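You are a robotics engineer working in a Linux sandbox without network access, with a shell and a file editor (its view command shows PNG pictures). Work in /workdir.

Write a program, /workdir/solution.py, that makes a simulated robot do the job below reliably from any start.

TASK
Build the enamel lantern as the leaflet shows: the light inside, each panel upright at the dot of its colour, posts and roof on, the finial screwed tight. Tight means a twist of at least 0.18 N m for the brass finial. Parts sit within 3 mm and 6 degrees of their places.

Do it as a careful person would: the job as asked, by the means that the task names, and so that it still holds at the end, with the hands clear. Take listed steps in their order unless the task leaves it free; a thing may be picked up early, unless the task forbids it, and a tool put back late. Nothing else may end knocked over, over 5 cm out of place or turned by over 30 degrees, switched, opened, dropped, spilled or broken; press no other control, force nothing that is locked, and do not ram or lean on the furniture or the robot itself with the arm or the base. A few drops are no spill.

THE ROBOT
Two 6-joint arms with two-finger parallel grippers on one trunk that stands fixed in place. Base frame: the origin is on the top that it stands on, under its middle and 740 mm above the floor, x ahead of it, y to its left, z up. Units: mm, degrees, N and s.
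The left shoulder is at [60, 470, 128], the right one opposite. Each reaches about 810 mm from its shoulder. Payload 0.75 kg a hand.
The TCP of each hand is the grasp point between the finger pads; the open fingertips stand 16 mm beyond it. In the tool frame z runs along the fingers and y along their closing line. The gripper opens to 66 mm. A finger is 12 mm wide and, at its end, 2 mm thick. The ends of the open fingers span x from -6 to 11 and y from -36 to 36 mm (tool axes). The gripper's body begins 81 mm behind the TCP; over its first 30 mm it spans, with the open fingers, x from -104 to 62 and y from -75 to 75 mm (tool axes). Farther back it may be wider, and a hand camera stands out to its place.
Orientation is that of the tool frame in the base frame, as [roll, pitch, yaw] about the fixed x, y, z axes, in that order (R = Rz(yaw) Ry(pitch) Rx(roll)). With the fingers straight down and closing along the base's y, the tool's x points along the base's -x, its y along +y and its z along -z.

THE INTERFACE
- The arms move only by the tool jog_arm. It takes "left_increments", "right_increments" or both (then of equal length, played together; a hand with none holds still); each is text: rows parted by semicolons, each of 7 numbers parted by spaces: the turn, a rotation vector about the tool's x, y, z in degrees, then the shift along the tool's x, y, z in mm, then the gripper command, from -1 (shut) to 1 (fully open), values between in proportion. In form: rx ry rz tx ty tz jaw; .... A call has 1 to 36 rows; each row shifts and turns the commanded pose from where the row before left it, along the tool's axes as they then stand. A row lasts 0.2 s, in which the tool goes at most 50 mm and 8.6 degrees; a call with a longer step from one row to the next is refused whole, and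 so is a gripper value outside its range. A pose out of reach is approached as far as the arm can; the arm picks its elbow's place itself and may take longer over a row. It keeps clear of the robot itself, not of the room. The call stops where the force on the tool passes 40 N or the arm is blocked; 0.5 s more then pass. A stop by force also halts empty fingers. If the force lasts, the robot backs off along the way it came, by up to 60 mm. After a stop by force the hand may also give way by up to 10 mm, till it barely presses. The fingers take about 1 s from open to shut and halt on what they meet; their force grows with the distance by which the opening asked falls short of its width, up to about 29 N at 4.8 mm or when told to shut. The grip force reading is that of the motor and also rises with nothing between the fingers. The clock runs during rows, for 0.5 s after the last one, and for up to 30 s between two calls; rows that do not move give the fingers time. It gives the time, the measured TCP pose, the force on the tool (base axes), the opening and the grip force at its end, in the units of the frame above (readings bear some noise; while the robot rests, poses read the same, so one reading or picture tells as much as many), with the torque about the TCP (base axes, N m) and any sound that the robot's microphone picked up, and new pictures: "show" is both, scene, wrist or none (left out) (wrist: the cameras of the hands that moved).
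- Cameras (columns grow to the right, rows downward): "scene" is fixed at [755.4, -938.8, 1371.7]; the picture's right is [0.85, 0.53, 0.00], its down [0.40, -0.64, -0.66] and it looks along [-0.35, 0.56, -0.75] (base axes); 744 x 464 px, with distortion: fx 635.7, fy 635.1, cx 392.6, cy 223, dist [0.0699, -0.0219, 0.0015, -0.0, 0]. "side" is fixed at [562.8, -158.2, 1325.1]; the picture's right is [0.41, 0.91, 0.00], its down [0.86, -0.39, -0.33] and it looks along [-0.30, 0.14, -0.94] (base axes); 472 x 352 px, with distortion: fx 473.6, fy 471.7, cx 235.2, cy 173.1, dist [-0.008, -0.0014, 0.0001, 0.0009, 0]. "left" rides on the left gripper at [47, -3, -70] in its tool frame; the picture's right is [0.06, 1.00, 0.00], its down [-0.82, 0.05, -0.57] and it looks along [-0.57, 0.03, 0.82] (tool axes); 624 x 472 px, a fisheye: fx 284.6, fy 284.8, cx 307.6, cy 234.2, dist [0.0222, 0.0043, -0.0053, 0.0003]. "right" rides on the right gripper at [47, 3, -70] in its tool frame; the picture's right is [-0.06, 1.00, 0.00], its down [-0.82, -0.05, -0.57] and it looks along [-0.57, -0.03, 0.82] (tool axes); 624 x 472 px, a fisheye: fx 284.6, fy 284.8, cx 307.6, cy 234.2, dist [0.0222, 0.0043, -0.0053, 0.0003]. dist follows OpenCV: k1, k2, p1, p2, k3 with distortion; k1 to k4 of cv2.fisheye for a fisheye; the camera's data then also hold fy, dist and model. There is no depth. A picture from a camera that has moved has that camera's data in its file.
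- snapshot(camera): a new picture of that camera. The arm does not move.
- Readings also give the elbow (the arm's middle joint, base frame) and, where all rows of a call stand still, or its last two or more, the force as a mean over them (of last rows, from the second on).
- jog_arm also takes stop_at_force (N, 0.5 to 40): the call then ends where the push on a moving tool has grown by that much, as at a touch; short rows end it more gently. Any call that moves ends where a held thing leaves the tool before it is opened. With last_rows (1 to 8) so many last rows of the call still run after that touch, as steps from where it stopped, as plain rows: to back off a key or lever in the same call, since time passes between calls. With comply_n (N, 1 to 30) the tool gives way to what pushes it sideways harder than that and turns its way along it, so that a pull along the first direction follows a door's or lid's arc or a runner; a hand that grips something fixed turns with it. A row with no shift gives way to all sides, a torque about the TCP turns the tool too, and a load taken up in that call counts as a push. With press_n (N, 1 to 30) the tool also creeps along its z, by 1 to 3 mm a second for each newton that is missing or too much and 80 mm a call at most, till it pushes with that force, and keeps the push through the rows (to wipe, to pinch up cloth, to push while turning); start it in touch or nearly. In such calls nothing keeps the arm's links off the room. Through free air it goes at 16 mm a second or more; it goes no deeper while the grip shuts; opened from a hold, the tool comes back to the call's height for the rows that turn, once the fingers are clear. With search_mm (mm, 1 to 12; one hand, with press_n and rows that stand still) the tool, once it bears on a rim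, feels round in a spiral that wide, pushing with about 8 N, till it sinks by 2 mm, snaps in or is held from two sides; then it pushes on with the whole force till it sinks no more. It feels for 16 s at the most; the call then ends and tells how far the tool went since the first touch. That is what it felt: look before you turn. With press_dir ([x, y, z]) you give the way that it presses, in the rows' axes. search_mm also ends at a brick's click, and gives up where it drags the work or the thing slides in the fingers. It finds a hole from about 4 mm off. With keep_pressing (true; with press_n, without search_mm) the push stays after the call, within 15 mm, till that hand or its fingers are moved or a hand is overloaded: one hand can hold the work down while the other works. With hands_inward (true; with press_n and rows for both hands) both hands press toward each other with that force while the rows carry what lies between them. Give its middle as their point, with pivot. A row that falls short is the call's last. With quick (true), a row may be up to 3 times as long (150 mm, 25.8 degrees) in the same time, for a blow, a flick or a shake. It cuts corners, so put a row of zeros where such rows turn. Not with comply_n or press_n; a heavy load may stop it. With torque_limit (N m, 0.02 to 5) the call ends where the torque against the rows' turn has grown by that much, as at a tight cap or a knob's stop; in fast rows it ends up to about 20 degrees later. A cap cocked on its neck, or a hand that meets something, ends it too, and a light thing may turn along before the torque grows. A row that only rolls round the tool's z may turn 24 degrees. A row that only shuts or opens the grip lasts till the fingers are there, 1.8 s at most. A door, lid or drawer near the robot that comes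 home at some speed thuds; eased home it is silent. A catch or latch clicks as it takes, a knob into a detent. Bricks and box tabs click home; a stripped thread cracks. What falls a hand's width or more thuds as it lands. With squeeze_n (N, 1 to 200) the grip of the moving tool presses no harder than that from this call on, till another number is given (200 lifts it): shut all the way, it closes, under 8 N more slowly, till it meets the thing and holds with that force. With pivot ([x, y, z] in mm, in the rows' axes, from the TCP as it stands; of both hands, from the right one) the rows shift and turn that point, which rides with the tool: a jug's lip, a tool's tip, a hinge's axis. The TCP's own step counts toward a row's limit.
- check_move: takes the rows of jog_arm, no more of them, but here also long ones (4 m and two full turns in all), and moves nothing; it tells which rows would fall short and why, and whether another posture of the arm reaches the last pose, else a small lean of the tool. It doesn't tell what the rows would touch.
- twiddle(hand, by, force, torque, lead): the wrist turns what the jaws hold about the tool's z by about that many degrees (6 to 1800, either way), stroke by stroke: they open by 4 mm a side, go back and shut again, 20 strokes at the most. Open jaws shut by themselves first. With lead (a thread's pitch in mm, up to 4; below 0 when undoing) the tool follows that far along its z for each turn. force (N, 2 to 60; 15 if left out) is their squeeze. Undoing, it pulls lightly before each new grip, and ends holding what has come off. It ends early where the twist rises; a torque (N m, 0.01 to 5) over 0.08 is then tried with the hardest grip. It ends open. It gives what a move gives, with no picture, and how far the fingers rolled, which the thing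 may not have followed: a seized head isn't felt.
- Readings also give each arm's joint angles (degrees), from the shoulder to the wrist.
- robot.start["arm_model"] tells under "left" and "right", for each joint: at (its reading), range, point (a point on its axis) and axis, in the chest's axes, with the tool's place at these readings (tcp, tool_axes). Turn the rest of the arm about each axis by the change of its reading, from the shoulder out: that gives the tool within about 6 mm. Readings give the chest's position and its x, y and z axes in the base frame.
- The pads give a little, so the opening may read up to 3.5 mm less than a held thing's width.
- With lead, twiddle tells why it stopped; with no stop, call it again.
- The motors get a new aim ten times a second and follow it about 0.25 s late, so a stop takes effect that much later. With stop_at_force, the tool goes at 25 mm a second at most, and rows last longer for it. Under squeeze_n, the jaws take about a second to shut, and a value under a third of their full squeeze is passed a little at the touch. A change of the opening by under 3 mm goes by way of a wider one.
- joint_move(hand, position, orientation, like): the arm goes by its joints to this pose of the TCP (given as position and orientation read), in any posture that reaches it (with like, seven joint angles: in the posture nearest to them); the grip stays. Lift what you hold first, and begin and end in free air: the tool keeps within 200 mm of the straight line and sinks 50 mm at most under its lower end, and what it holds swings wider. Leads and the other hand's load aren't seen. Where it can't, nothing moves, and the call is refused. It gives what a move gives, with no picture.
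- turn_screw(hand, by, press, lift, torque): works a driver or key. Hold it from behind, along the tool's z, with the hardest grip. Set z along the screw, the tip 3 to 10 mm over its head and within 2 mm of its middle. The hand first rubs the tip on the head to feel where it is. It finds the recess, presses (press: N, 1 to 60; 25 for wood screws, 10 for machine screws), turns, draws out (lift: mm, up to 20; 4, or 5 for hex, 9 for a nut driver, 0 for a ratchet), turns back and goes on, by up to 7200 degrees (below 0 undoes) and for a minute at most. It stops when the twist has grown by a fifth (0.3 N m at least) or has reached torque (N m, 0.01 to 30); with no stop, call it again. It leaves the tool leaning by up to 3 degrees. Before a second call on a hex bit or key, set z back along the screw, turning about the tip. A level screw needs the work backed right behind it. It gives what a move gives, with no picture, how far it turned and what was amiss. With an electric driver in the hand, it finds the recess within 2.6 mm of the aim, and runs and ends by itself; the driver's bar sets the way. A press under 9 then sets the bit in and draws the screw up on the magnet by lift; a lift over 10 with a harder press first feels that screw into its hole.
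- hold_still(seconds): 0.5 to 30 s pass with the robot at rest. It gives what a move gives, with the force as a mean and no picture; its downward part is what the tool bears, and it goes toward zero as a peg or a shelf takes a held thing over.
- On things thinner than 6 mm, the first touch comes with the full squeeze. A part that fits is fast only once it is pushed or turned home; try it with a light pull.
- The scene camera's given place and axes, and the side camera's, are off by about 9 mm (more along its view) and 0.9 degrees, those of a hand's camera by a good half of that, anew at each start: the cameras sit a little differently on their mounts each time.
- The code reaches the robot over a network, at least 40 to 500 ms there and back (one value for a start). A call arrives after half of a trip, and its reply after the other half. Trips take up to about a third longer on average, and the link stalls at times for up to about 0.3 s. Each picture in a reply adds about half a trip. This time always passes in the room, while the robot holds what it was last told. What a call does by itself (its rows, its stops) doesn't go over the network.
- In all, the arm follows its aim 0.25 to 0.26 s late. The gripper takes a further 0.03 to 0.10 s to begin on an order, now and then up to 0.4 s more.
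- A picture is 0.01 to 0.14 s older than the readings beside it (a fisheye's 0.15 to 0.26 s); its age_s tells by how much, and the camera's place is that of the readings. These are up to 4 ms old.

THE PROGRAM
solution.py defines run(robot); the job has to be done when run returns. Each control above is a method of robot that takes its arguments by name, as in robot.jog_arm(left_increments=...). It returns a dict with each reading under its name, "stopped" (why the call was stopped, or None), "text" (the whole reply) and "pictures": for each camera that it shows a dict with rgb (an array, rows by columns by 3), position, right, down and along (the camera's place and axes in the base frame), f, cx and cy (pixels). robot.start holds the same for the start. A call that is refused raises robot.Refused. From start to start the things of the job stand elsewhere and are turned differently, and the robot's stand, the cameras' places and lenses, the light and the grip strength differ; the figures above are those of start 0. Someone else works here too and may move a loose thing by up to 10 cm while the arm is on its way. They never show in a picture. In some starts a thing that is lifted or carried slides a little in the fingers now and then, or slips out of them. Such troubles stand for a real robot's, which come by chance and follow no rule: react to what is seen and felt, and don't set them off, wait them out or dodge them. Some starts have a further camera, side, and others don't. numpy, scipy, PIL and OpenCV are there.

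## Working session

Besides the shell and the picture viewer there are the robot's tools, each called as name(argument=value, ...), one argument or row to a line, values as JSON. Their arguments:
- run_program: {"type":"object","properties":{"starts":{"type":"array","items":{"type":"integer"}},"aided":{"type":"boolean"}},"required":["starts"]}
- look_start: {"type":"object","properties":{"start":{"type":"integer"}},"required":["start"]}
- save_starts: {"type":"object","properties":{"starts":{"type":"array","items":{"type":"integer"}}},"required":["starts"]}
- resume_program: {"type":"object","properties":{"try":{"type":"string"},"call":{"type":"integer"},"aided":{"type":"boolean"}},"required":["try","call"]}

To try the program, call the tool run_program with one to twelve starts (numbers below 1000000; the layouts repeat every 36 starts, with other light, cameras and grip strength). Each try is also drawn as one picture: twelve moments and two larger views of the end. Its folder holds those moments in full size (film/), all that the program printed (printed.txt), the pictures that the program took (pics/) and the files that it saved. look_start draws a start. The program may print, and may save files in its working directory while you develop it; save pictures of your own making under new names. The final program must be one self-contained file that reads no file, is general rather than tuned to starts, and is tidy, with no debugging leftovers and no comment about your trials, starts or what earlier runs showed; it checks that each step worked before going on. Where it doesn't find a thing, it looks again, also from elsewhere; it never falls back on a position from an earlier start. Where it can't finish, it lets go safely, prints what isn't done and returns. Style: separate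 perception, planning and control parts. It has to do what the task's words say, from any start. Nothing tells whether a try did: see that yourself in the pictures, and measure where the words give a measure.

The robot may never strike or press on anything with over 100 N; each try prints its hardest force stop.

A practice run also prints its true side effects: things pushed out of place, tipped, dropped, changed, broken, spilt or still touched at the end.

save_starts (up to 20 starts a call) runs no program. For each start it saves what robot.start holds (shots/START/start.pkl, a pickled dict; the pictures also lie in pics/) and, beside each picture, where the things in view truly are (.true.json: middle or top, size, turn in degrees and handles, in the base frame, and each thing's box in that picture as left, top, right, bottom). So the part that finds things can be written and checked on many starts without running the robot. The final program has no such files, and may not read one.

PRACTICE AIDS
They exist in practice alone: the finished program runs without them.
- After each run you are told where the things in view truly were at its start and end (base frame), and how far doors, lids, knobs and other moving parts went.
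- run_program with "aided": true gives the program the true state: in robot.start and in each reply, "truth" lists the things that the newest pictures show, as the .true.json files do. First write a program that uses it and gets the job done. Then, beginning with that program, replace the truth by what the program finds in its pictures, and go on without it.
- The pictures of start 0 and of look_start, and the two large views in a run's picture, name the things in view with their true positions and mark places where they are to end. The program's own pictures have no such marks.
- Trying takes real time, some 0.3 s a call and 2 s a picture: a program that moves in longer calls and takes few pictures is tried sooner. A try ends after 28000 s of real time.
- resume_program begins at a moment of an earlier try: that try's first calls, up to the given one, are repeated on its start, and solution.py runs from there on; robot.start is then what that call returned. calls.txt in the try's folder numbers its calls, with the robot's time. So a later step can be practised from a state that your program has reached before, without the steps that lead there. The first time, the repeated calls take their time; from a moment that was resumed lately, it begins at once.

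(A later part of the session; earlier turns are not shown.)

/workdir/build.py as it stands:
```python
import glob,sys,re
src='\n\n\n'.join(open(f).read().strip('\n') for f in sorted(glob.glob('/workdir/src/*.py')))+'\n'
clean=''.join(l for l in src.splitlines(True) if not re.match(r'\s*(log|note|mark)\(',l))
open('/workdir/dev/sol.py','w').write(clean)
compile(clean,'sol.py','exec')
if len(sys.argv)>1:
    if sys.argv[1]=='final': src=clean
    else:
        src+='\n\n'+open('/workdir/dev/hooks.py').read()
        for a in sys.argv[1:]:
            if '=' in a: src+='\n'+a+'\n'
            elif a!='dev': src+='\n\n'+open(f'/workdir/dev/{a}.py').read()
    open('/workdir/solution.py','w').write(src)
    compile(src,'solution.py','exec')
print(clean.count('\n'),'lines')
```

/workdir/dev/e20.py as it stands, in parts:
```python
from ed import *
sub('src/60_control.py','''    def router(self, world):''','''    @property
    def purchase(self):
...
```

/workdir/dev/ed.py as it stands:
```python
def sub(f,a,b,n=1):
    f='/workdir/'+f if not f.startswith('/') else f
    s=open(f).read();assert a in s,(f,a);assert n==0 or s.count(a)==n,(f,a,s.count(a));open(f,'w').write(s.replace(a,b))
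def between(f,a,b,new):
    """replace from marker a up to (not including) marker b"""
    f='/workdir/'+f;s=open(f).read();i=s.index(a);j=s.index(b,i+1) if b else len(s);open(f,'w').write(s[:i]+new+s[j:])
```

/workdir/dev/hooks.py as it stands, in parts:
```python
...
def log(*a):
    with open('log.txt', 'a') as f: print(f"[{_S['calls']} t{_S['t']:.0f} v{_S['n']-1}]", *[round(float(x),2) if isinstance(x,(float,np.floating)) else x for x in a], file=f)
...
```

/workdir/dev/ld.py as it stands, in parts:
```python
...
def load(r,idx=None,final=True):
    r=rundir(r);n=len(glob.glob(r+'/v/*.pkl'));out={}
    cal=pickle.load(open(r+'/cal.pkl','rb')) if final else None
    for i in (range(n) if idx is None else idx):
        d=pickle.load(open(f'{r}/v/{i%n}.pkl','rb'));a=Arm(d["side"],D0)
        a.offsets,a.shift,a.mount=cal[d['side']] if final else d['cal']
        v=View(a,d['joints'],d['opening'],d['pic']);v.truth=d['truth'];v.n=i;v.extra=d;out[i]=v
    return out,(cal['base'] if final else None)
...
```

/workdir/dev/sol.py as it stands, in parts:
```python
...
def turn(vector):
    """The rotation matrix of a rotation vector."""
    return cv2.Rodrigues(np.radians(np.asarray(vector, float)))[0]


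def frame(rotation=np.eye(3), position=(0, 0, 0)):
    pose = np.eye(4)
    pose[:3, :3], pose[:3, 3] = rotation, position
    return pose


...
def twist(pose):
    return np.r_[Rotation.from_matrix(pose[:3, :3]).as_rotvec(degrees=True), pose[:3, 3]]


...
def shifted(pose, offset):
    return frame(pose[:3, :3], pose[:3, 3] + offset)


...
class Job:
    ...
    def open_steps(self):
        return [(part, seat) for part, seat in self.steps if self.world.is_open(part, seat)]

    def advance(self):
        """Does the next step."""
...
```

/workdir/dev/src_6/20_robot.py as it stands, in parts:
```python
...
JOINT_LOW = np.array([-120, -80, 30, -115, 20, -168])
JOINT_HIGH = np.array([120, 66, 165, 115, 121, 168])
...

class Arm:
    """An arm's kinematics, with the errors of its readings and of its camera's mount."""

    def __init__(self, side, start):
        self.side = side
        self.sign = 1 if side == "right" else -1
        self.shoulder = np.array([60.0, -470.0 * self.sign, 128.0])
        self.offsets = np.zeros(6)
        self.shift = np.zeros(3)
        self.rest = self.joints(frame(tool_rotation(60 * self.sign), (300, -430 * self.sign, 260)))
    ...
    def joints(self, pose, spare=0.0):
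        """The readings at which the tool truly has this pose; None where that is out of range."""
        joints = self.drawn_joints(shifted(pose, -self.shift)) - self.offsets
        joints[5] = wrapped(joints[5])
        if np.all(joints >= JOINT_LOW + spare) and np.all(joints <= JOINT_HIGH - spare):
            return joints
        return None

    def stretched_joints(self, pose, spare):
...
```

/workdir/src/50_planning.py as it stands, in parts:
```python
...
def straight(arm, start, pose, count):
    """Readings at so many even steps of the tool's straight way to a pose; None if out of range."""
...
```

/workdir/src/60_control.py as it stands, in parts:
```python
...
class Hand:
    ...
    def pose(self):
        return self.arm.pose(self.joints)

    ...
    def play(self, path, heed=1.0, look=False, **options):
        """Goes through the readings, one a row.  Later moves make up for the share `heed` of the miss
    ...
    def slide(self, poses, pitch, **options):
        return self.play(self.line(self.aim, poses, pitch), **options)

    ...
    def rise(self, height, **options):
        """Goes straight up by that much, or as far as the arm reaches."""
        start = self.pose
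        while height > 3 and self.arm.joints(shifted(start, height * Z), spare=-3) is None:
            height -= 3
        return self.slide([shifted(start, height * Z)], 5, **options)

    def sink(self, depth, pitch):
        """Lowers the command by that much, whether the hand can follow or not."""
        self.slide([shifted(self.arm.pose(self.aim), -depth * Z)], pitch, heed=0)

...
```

```bash
cd /workdir; head -20 runs/055_start180/log.txt | cut -c1-220; ls runs/055_start180/ runs/055_start180/film; grep -n "" runs/055_start180/calls.txt | sed -n '1,3p;228,236p'; sed -n 228,236p runs/050_start180/calls.txt
```

```text
[232 t0 v1] MARK
[235 t930 v4]   base 0.72 85.18 159 [-0.61  0.59  0.03 -1.01 -0.34 -2.85]
[235 t930 v4]   base 0.67 98.81 187 [ 0.88 -0.73  0.1   1.22  0.22  0.98]
[235 t930 v4]   base 0.77 132.44 213 [-0.21 -0.04 -0.11 -1.07  0.34  1.56]
[239 t945 v7]   base 0.73 99.78 183 [-0.3   0.2  -0.43  0.82 -0.89 -0.58]
[239 t945 v7]   base 0.72 95.36 175 [ 0.29 -0.05  0.02 -0.1   1.12 -0.64]
[239 t945 v7]   base 0.66 85.59 167 [-0.52 -0.39  0.14  0.43 -0.48 -1.06]
[239 t945 v7] leans [(94, -7.75, 1.5), (274, -6.5, 5.3), (34, -5.25, 2.2), (154, 7.0, 4.6), (334, -0.5, 2.9), (214, 0.25, 2.8)] reds [[0.06 3.28 3.46 2.66 2.12 2.23]
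 [3.6  4.1  4.05 3.5  3.25 3.05]]
[239 t945 v7] MISHAP a post is gone from the lantern 
[239 t945 v7] MARK
[243 t958 v10]   base 0.61 82.67 175 [-0.19  0.08 -0.02 -0.1  -0.67 -0.59]
[243 t958 v10]   base 0.72 101.1 176 [ 0.31  0.4  -0.22 -0.33  0.54  1.43]
[243 t958 v10]   base 0.78 125.07 204 [ 0.34 -0.02  0.22 -0.27  0.05  0.39]
[247 t972 v13]   base 0.72 103.7 177 [-0.16 -0.1   0.2   0.19  0.1   0.28]
[247 t972 v13]   base 0.69 103.31 182 [ 0.37 -0.18  0.17  0.87 -0.1  -0.62]
[247 t972 v13]   base 0.69 93.36 201 [-0.62 -0.66 -0.02  0.16 -0.86 -1.87]
[247 t972 v13] leans [(94, 1.75, 0.8), (274, -6.5, 5.3), (34, -4.5, 2.9), (154, 6.25, 3.2), (334, 0.0, 3.2), (214, -0.25, 4.1)] reds [[0.44 3.2  3.66 2.41 2.32 2.47]
 [3.   3.7  4.25 2.85 3.55 3.45]]
[249 t980 v15] find lantern [ 0.04  0.67 -0.25 -0.64  1.44  1.75]
runs/055_start180/:
cal.pkl
calls.txt
film
film.png
log.txt
m
moves.txt
pics
printed.txt
replies.txt
solution.py
v

runs/055_start180/film:
00_89s.png
01_135s.png
02_197s.png
03_247s.png
04_310s.png
05_392s.png
06_514s.png
07_645s.png
08_801s.png
09_999s.png
10_1300s.png
11_1523s.png
1:1 3.8 s jog_arm
2:2 7.5 s jog_arm
3:3 11.0 s jog_arm
228:228 911.9 s jog_arm
229:229 913.8 s jog_arm
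230:230 915.8 s jog_arm
231:231 917.1 s jog_arm
232:232 919.9 s jog_arm
233:233 922.9 s jog_arm
234:234 926.3 s jog_arm
235:235 929.6 s jog_arm
236:236 933.5 s jog_arm
228 911.9 s jog_arm
229 913.8 s jog_arm
230 915.8 s jog_arm
231 917.1 s jog_arm
232 919.9 s jog_arm
233 922.8 s jog_arm
234 926.2 s jog_arm
235 929.5 s jog_arm
236 933.4 s jog_arm
```

View /workdir/runs/055_start180/film.png

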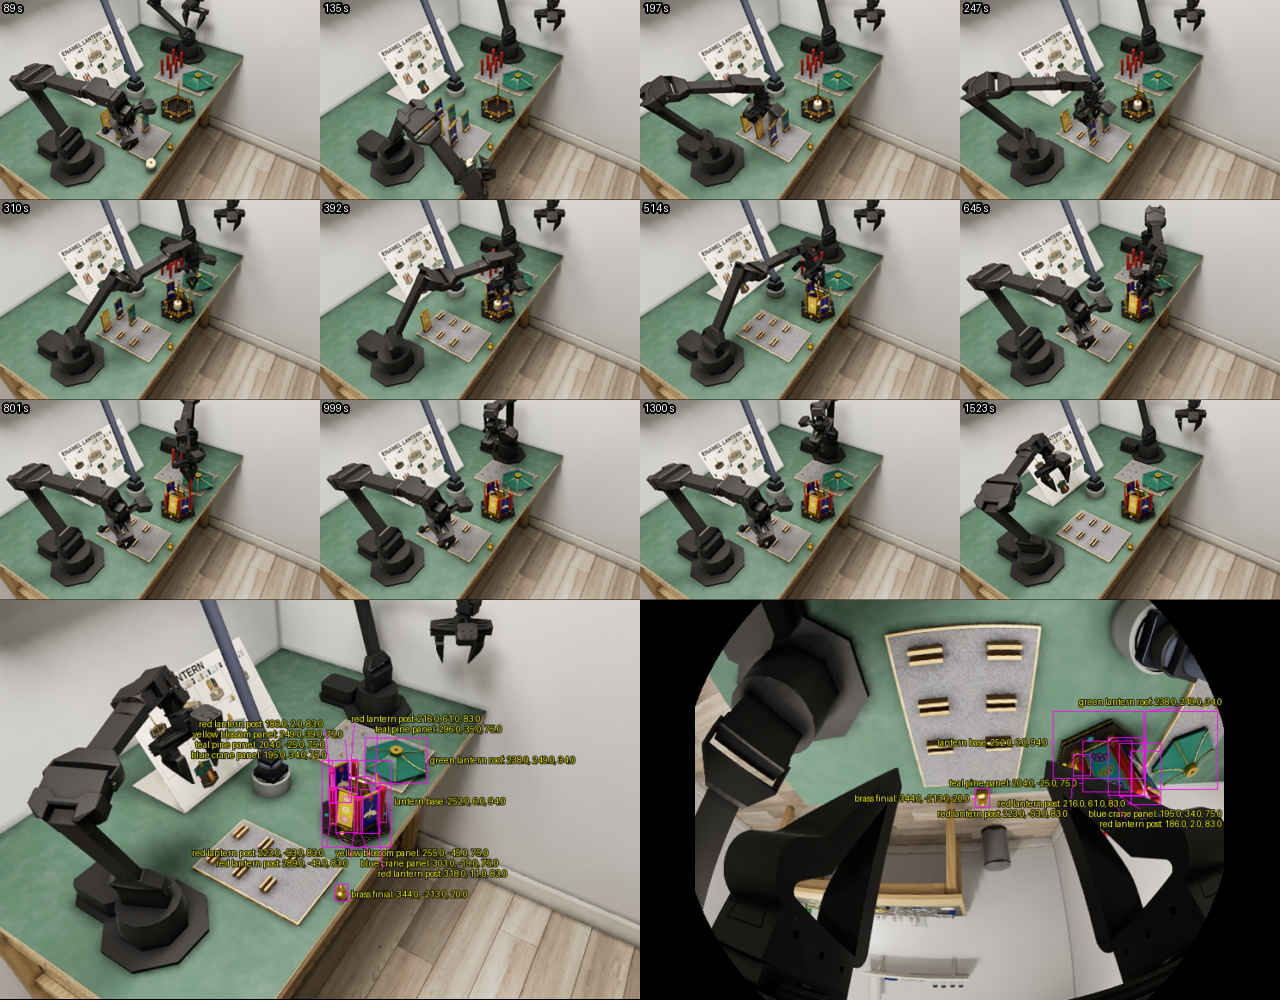

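```bash
cd /workdir; python3 build.py dev x20; tail -25 solution.py | head -8
```

```text
2647 lines
    except Exception: log('EXC', _tb.format_exc()[-700:])
    log('END real', round(_tm.time() - _S['t0']), 'cpu', round(_tm.process_time()))


_done = set()
_ph = Fitter.put_home
def _inj(self):
    hand = self.hand; part = hand.thing.part
```

run_program(
  starts=[180,181],
)

```text
start 180: the program ran to its end; ended at 331 s after 80 calls; force stops 0; side effects: lantern panel4 is still touched; picture: runs/056_start180/film.png
truly, at the start (base frame, mm): lantern base middle [252.0, 6.0, 94.0], turned -56.0 degrees; blue crane panel middle [200.0, -280.0, 67.0], turned 90.0 degrees; teal pine panel middle [125.0, -190.0, 67.0], turned 90.0 degrees; yellow blossom panel middle [50.0, -280.0, 67.0], turned 90.0 degrees; blue crane panel middle [50.0, -190.0, 67.0], turned 90.0 degrees; teal pine panel middle [200.0, -190.0, 67.0], turned 90.0 degrees; yellow blossom panel middle [125.0, -280.0, 67.0], turned 90.0 degrees; red lantern post middle [95.0, 195.0, 63.0], turned 90.0 degrees; red lantern post middle [95.0, 255.0, 63.0], turned 90.0 degrees; red lantern post middle [95.0, 315.0, 63.0], turned 90.0 degrees; red lantern post middle [40.0, 195.0, 63.0], turned 90.0 degrees; red lantern post middle [40.0, 255.0, 63.0], turned 90.0 degrees; red lantern post middle [40.0, 315.0, 63.0], turned 90.0 degrees; cream ring light middle [326.0, -335.0, 23.0], turned 49.0 degrees; green lantern roof middle [238.0, 249.0, 34.0], turned -3.0 degrees; brass finial middle [344.0, -213.0, 20.0], turned -120.0 degrees
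truly, at the end (base frame, mm): lantern base middle [252.0, 6.0, 94.0], turned -56.0 degrees; blue crane panel middle [201.0, 31.0, 75.0], turned -116.0 degrees; teal pine panel middle [125.0, -190.0, 67.0], turned 90.0 degrees; yellow blossom panel middle [50.0, -280.0, 67.0], turned 90.0 degrees; blue crane panel middle [50.0, -190.0, 67.0], turned 90.0 degrees; teal pine panel middle [303.0, 40.0, 111.0], turned 124.0 degrees; yellow blossom panel middle [248.0, 64.0, 75.0], turned 4.0 degrees; red lantern post middle [95.0, 195.0, 63.0], turned 90.0 degrees; red lantern post middle [95.0, 255.0, 63.0], turned 90.0 degrees; red lantern post middle [95.0, 315.0, 63.0], turned 90.0 degrees; red lantern post middle [40.0, 195.0, 63.0], turned 90.0 degrees; red lantern post middle [40.0, 255.0, 63.0], turned 90.0 degrees; red lantern post middle [40.0, 315.0, 63.0], turned 90.0 degrees; cream ring light middle [252.0, 6.0, 37.0], turned -97.0 degrees; green lantern roof middle [238.0, 249.0, 34.0], turned -3.0 degrees; brass finial middle [344.0, -213.0, 20.0], turned -120.0 degrees
Trying again: injected drop.
Trying again: the right arm does not reach that far.
Trying again: the right arm does not reach that far.
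Trying again: the right arm does not reach that far.
Trying again: the right arm does not reach that far.
The lantern is not finished: the right arm does not reach that far.  Not done: fitting a teal panel, fitting a teal panel, fitting a blue panel, fitting a yellow panel, fitting a post, fitting a post, fitting a post, fitting a post, fitting a post, fitting a post, fitting a roof, fitting a finial, tightening the finial.
The hand could not be taken clear: the right arm does not reach that far.

start 181: the program ran to its end; ended at 1314 s after 351 calls; force stops 0; side effects: none; picture: runs/056_start181/film.png
truly, at the start (base frame, mm): lantern base middle [225.0, 24.0, 94.0], turned -98.0 degrees; blue crane panel middle [200.0, -280.0, 67.0], turned 90.0 degrees; teal pine panel middle [125.0, -190.0, 67.0], turned 90.0 degrees; yellow blossom panel middle [50.0, -280.0, 67.0], turned 90.0 degrees; blue crane panel middle [50.0, -190.0, 67.0], turned 90.0 degrees; teal pine panel middle [200.0, -190.0, 67.0], turned 90.0 degrees; yellow blossom panel middle [125.0, -280.0, 67.0], turned 90.0 degrees; red lantern post middle [95.0, 195.0, 63.0], turned 90.0 degrees; red lantern post middle [95.0, 255.0, 63.0], turned 90.0 degrees; red lantern post middle [95.0, 315.0, 63.0], turned 90.0 degrees; red lantern post middle [40.0, 195.0, 63.0], turned 90.0 degrees; red lantern post middle [40.0, 255.0, 63.0], turned 90.0 degrees; red lantern post middle [40.0, 315.0, 63.0], turned 90.0 degrees; cream ring light middle [312.0, -346.0, 23.0], turned -167.0 degrees; green lantern roof middle [240.0, 300.0, 34.0], turned 18.0 degrees; brass finial middle [344.0, -209.0, 13.0], turned -92.0 degrees
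truly, at the end (base frame, mm): lantern base middle [225.0, 23.0, 94.0], turned -98.0 degrees; blue crane panel middle [204.0, 76.0, 75.0], turned -158.0 degrees; teal pine panel middle [169.0, 31.0, 75.0], turned -98.0 degrees; yellow blossom panel middle [190.0, -22.0, 75.0], turned -38.0 degrees; blue crane panel middle [246.0, -30.0, 75.0], turned 21.0 degrees; teal pine panel middle [281.0, 15.0, 75.0], turned 82.0 degrees; yellow blossom panel middle [260.0, 68.0, 75.0], turned 142.0 degrees; red lantern post middle [215.0, -43.0, 83.0], turned 83.0 degrees; red lantern post middle [164.0, -1.0, 82.0], turned 7.0 degrees; red lantern post middle [173.0, 64.0, 83.0], turned 154.0 degrees; red lantern post middle [276.0, -18.0, 83.0], turned 143.0 degrees; red lantern post middle [286.0, 47.0, 83.0], turned -113.0 degrees; red lantern post middle [235.0, 89.0, 83.0], turned -57.0 degrees; cream ring light middle [225.0, 23.0, 37.0], turned 64.0 degrees; green lantern roof middle [224.0, 22.0, 151.0], turned 21.0 degrees; brass finial middle [225.0, 23.0, 194.0], turned 125.0 degrees
Trying again: injected drop.
Trying again: injected drop.
Trying again: injected drop.
The lantern is built; its finial took a twist of 0.29 N m.
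```

```bash
cd /workdir; tail -32 runs/056_start180/log.txt | cut -c1-200; grep -n "JOINT_LOW\s*[=,]" src/*.py | head -3; tail -4 runs/056_start180/moves.txt; sed -n 1,93p src/50_planning.py
```

```text
[68 t283 v50]    seen [ 5.27 -0.76 13.68]
[69 t290 v51]   held 45.1 0.69 0.82 [  3.68   0.36 114.96] [ 0.03 -0.09 -0.09]
[69 t290 v51]   base 0.8 217.81 336 [-0.27 -0.24  0.02  0.17  0.03 -0.07]
[69 t290 v51]    seen [-1.18 -1.43 20.75]
[70 t297 v52]   held 45.1 0.72 0.82 [  3.77   0.18 115.07] [-0.13  0.09 -0.11]
[70 t297 v52]   base 0.82 199.96 306 [ 0.22  0.22  0.06 -0.48  0.18  0.08]
[70 t297 v52]    seen [ 0.73  0.18 12.19]
[71 t299 v52]    tried [ 0.79 -0.39  5.48] [3.1, 11.5, 1.1]
[72 t301 v53]   held 45.1 0.7 0.77 [  3.3    0.26 115.04] [ 0.05 -0.28  0.03]
[72 t301 v53]   base 0.78 171.44 274 [-0.01 -0.32 -0.04  0.39 -0.2   0.03]
[72 t301 v53]    seen [ 1.22 -0.5   0.87]
[72 t301 v53]    home [ 1.22 -0.5   0.87] [2.7, 11.9, 1.2] 0.67
[74 t306 v54]   base 0.82 212.32 320 [-0.17  0.07  0.01  0.09  0.03  0.19]
[74 t306 v54]   RELEASED 0.69 0.79 [-0.17  0.69  0.26 -0.7   0.12 -1.87]
[74 t306 v54] MARK
[76 t315 v55] pick teal panel 0.84 0.87 [-0.16  0.06  0.4   1.06 -0.25 -0.53]
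[77 t320 v55]   at grasp [ 0.15 -0.32  0.12 -0.03 -0.64 -0.26]
[79 t324 v56]   held 45.2 0.9 0.97 [ 23.33  -0.43 128.93] [ -0.3   -1.14 -13.4 ]
[79 t324 v56]  insert teal panel right [67.88 41.07 43.28 -9.56 88.29 33.13] 9.3
[80 t331 v57]   held 45.2 0.58 0.9 [ 23.4   -0.37 129.01] [ 0.03 -0.04 -0.1 ]
[80 t331 v57]   base 0.78 194.55 291 [ 0.1  -0.13  0.07  0.81  0.37  0.03]
[80 t331 v57]    seen [ 4.02 -0.29 34.59]
[80 t331 v57] MISHAP the right arm does not reach that far 
[80 t331 v57] MARK
[80 t331 v57] MISHAP the right arm does not reach that far 
[80 t331 v57] MARK
[80 t331 v57] MISHAP the right arm does not reach that far 
[80 t331 v57] MARK
[80 t331 v57] MISHAP the right arm does not reach that far 
[80 t331 v57] MARK
[80 t331 v57] MISHAP the right arm does not reach that far 
[80 t331 v57] END real 227 cpu 33
src/20_robot.py:12:JOINT_LOW = np.array([-120, -80, 30, -115, 20, -168])
src/50_planning.py:300:    spare = np.minimum(corners - JOINT_LOW, JOINT_HIGH - corners).min(0)
77 1 1 20 60.0 70.683 -7.669 113.937 -14.483 71.583 74.1 70.349 -6.214 117.953 -15.07 65.656 74.409 70.538 -6.311 118.045 -15.466 65.745 74.876 1.0 1.0 1.0 -0.342 -1.0 1.0 1.0 1.0 1.0 -1.0 -1.0 1.0
78 1 0 1 45.1 70.538 -6.311 118.045 -15.466 65.745 74.876 70.538 -6.311 118.045 -15.466 65.745 74.876 70.67 -6.264 118.057 -15.622 65.738 74.505 1.0 1.0 1.0 -1.0 -1.0 1.0 1.0 1.0 1.0 -1.0 -1.0 1.0
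79 1 1.0 6 45.2 70.538 -6.311 118.045 -15.466 65.745 74.876 70.67 -8.13 114.005 -15.189 71.558 73.346 70.741 -8.88 114.206 -14.701 71.863 72.657 1.0 1.0 1.0 -1.0 -1.0 1.0 1.0 -1.0 -1.0 1.0 1.0 -1.0
80 1 1.0 18 45.2 70.741 -8.88 114.206 -14.701 71.863 72.657 67.877 44.667 28.666 -9.616 99.271 32.231 67.588 49.624 20.349 -9.674 103.387 31.686 1.0 -1.0 -1.0 1.0 1.0 -1.0 0.864 1.0 -1.0 1.0 1.0 0.166
# ----------------------------------------------------------------------------------------------
# Planning
# ----------------------------------------------------------------------------------------------

ROW_SHIFT, ROW_TURN = 42.0, 11.0  # the most that the tool goes in one row
TRANSIT_MARGIN = 16.0  # the room that is kept round the arm on its way
RUN_UP, HOVER = 30.0, 4.0  # how far above a part or its seat the hand takes aim, and checks its aim


def gaps(balls, solids):
    """Each ball's distance from the nearest solid, up to 50 mm."""
    least = np.full(len(balls), 50.0)
    low, high = balls[:, :3].min(0) - 90, balls[:, :3].max(0) + 90
    for solid in solids:
        middle = solid.pose[:3, 3]
        if norm(np.clip(middle, low, high) - middle) < norm(solid.half):
            least = np.minimum(least, solid.distance(balls[:, :3]) - balls[:, 3])
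    return least


def carry_balls(pose, balls):
    return np.c_[carry(pose, balls[:, :3]), balls[:, 3]]


def link_balls(arm, joints):
    corner, elbow, wrist, _ = arm.links(joints + arm.offsets)
    across = 28 * unit(np.cross(Z, wrist - arm.shoulder))
    return np.vstack([*((*(at + side), 32) for at in (corner, elbow) for side in (across, -across)),
                      ball_row((*elbow, 42), (*wrist, 36), 7)])


def straight(arm, start, pose, count):
    """Readings at so many even steps of the tool's straight way to a pose; None if out of range."""
    first = arm.pose(start)
    swing = twist(inv(first) @ pose)[:3]
    path = [arm.joints(frame(first[:3, :3] @ turn(swing * part), first[:3, 3] * (1 - part) + pose[:3, 3] * part),
                       spare=-4) for part in np.linspace(0, 1, count + 1)[1:]]
    return None if any(joints is None for joints in path) else [start, *path]


def rows_needed(arm, a, b):
    poses = [arm.drawn_pose(joints) for joints in np.linspace(a, b, 4)]
    steps = np.array([twist(inv(p) @ q) for p, q in zip(poses, poses[1:])])
    return 3 * max(norm(steps[:, :3], axis=1).max() / ROW_TURN, norm(steps[:, 3:], axis=1).max() / ROW_SHIFT)


class Router:
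    """Finds ways for an arm among solids, with its fingers at an opening and a load in them."""

    def __init__(self, arm, solids, opening, load=np.zeros((0, 4))):
        self.arm, self.solids = arm, solids
        self.balls = np.vstack([finger_balls(opening), BODY_BALLS, load])

    def clearance(self, *postures):
        balls = [b for joints in postures for b in (carry_balls(self.arm.pose(joints), self.balls),
                                                    link_balls(self.arm, joints))]
        return gaps(np.vstack(balls), self.solids).min()

    def column(self, joints):
        """The readings on the way up from here, as far as that is free.  It veers where that gains room."""
        column, room = [joints], self.clearance(joints)
        least = min(room - 2.5, TRANSIT_MARGIN)
        for _ in range(24):
            options, pose = [], self.arm.pose(column[-1])
            for veer in (0 * X, *5 * heading(np.arange(0, 360, 90))):
                above = self.arm.stretched_joints(shifted(pose, 12 * Z + veer), spare=-4)
                if above is not None and abs(above - column[-1]).max() < 15:
                    options.append((self.clearance(above) - 0.2 * norm(veer), above))
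                    if options[0][0] > min(room + 1.5, TRANSIT_MARGIN + 4):
                        break
            room, above = max(options, key=lambda option: option[0], default=(-np.inf, None))
            if room < least:
                break
            column.append(above)
        return column

    def is_free(self, a, b, margin):
        count = int(3.5 * rows_needed(self.arm, a, b)) + 2
        postures = np.linspace(a, b, count)
        return all(self.clearance(*postures[k::4]) > margin for k in range(min(4, count)))

    def route(self, start, goal, margins=(TRANSIT_MARGIN, TRANSIT_MARGIN / 2)):
        """The legs of a short free way, each a list of readings; None if there is none."""
        columns = None
        for margin in margins:
            if self.is_free(start, goal, margin):
                return [[start, goal]]
            columns = columns or (self.column(start), self.column(goal))
            legs = self.detour(*columns, margin)
            if legs:
                return legs
        return None
```

```bash
cd /workdir/dev; python3 - <<'E'
from ed import *
between('src/50_planning.py','def straight(','def rows_needed','''def straight(arm, start, pose, count):
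    """Readings at so many even steps of the tool's straight way to a pose; None if out of range.
    A joint that starts beyond its range may come back from there."""
    first = arm.pose(start)
    swing, spare = twist(inv(first) @ pose)[:3], np.minimum(joint_room(start) - 2, -4)
    path = [arm.joints(frame(first[:3, :3] @ turn(swing * part), first[:3, 3] * (1 - part) + pose[:3, 3] * part), spare)
            for part in np.linspace(0, 1, count + 1)[1:]]
    return None if any(joints is None for joints in path) else [start, *path]


''')
sub('src/50_planning.py','spare = np.minimum(corners - JOINT_LOW, JOINT_HIGH - corners).min(0)','spare = joint_room(corners).min(0)')
sub('src/20_robot.py','''class Arm:
''','''def joint_room(joints):
    """How far each joint is from the nearer end of its range."""
    return np.minimum(joints - JOINT_LOW, JOINT_HIGH - joints)


class Arm:
''')
sub('src/20_robot.py','''        if np.all(joints >= JOINT_LOW + spare) and np.all(joints <= JOINT_HIGH - spare):
            return joints
        return None
''','''        return joints if np.all(joint_room(joints) >= spare) else None
''')
between('src/60_control.py','''        start = self.pose
        while height > 3''','''    def sink''','''        for lift in np.arange(height, 0, -3):
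            goal = shifted(self.pose, lift * Z)
            if self.arm.joints(goal, spare=-3) is not None:
                return self.slide([goal], 5, **options)
        return self.play([self.aim], heed=0, **options)

''')
E
cd ..; sed -n 8,34p src/20_robot.py; cat > dev/x21.py <<'E'
def resumed(job):
    n = len(job.open_steps())
    for _ in range(5):
        try:
            job.advance(); job.mishaps = 0
        except Trouble as e:
            log('MISHAP', e); job.mishaps += 1
        if len(job.open_steps()) < n: break
E
python3 - <<'E'
import pickle
p='/workdir/runs/056_start180/m/80.pkl';st=pickle.load(open(p,'rb'));print(st['job'][:3]);st['job']=(None,False,1,st['job'][3]);pickle.dump(st,open('/workdir/runs/056_start180/m/800.pkl','wb'))
E
python3 build.py dev x21 "RESUME='056_start180:800'"
```

```text
FULL_OPENING = 66.0
PAD = np.array([4.5, 0.0, 12.0])  # where the fingers bear on a thing, in the tool frame

# The part of the joints' ranges that is used: off their stops, the stretched arm and the straight wrist.
JOINT_LOW = np.array([-120, -80, 30, -115, 20, -168])
JOINT_HIGH = np.array([120, 66, 165, 115, 121, 168])

# One finger's corners in the tool frame; y counts outward from its pad.
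FINGER = {"heel": (-23.28, 6.12, -45.05), "far tip": (-0.99, -0.13, 15.87),
          "near tip": (10.1, -0.05, 15.98), "nail": (9.35, 3.6, 12.47), "back": (18.05, 22.96, -31.24),
          "window 1": (9.99, 6.93, -43.3), "window 2": (6.21, 5.23, -24.27),
          "window 3": (-2.96, 7.63, -55.55), "window 4": (8.02, 7.43, -55.57)}


def tool_rotation(yaw, lean=0.0, roll=0.0):
    """Fingers down, the camera looking toward the yaw; leaning tips the fingers back toward it."""
    return turn(yaw * Z) @ np.diag([-1.0, 1.0, -1.0]) @ turn(lean * Y) @ turn(roll * X)


def joint_room(joints):
    """How far each joint is from the nearer end of its range."""
    return np.minimum(joints - JOINT_LOW, JOINT_HIGH - joints)


class Arm:
    """An arm's kinematics, with the errors of its readings and of its camera's mount."""

(None, False, 4)
2652 lines
```

resume_program(
  try="056_start180",
  call=80,
)

```text
start 180: the program ran to its end; ended at 375 s after 11 calls; force stops 0; side effects: none; picture: runs/057_start180/film.png
truly, at the start (base frame, mm): lantern base middle [252.0, 6.0, 94.0], turned -56.0 degrees; blue crane panel middle [200.0, -280.0, 67.0], turned 90.0 degrees; teal pine panel middle [125.0, -190.0, 67.0], turned 90.0 degrees; yellow blossom panel middle [50.0, -280.0, 67.0], turned 90.0 degrees; blue crane panel middle [50.0, -190.0, 67.0], turned 90.0 degrees; teal pine panel middle [200.0, -190.0, 67.0], turned 90.0 degrees; yellow blossom panel middle [125.0, -280.0, 67.0], turned 90.0 degrees; red lantern post middle [95.0, 195.0, 63.0], turned 90.0 degrees; red lantern post middle [95.0, 255.0, 63.0], turned 90.0 degrees; red lantern post middle [95.0, 315.0, 63.0], turned 90.0 degrees; red lantern post middle [40.0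, 195.0, 63.0], turned 90.0 degrees; red lantern post middle [40.0, 255.0, 63.0], turned 90.0 degrees; red lantern post middle [40.0, 315.0, 63.0], turned 90.0 degrees; cream ring light middle [326.0, -335.0, 23.0], turned 49.0 degrees; green lantern roof middle [238.0, 249.0, 34.0], turned -3.0 degrees; brass finial middle [344.0, -213.0, 20.0], turned -120.0 degrees
truly, at the end (base frame, mm): lantern base middle [252.0, 6.0, 94.0], turned -56.0 degrees; blue crane panel middle [201.0, 31.0, 75.0], turned -116.0 degrees; teal pine panel middle [125.0, -190.0, 67.0], turned 90.0 degrees; yellow blossom panel middle [50.0, -280.0, 67.0], turned 90.0 degrees; blue crane panel middle [50.0, -190.0, 67.0], turned 90.0 degrees; teal pine panel middle [298.0, 36.0, 75.0], turned 124.0 degrees; yellow blossom panel middle [248.0, 64.0, 75.0], turned 4.0 degrees; red lantern post middle [95.0, 195.0, 63.0], turned 90.0 degrees; red lantern post middle [95.0, 255.0, 63.0], turned 90.0 degrees; red lantern post middle [95.0, 315.0, 63.0], turned 90.0 degrees; red lantern post middle [40.0, 195.0, 63.0], turned 90.0 degrees; red lantern post middle [40.0, 255.0, 63.0], turned 90.0 degrees; red lantern post middle [40.0, 315.0, 63.0], turned 90.0 degrees; cream ring light middle [252.0, 6.0, 37.0], turned -97.0 degrees; green lantern roof middle [238.0, 249.0, 34.0], turned -3.0 degrees; brass finial middle [344.0, -213.0, 20.0], turned -120.0 degrees
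```

```bash
cd /workdir; cut -c1-130 runs/057_start180/log.txt | grep -E "MISHAP|seen|insert|RELEASED|home|find"; python3 build.py final; python3 dev/undefined.py | tail -3; grep -nE "^\s*(log|note|mark)\(|_tb" solution.py; cp solution.py dev/final_058.py
```

```text
[83 t342 v3] find lantern [-0.18 -0.07 -0.1  -0.61 -1.03  0.65]
[83 t342 v3]  insert teal panel right [67.96 40.99 43.27 -9.79 88.41 33.15] 9.26
[84 t346 v4]    seen [-3.71 -1.85 40.91]
[85 t352 v5]    seen [ 2.03  2.5  13.69]
[86 t359 v6]    seen [-1.2  -0.22 15.01]
[87 t366 v7]    seen [-0.42 -0.79 15.1 ]
[89 t370 v8]    seen [ 0.6  -0.53 -1.32]
[89 t370 v8]    home [ 0.6  -0.53 -1.32] [-4.9, -13.3, -4.5] -0.03
[91 t375 v9]   RELEASED 0.64 0.79 [-0.1  -2.44 -0.19  0.12 -0.6  -1.61]
2652 lines
attrs not defined: {'rounding': 144, '_replace': 1249, 'Refused': 1826, 'suppress': 2347, 'jog_arm': 1825}
never used: []
long lines: []
```

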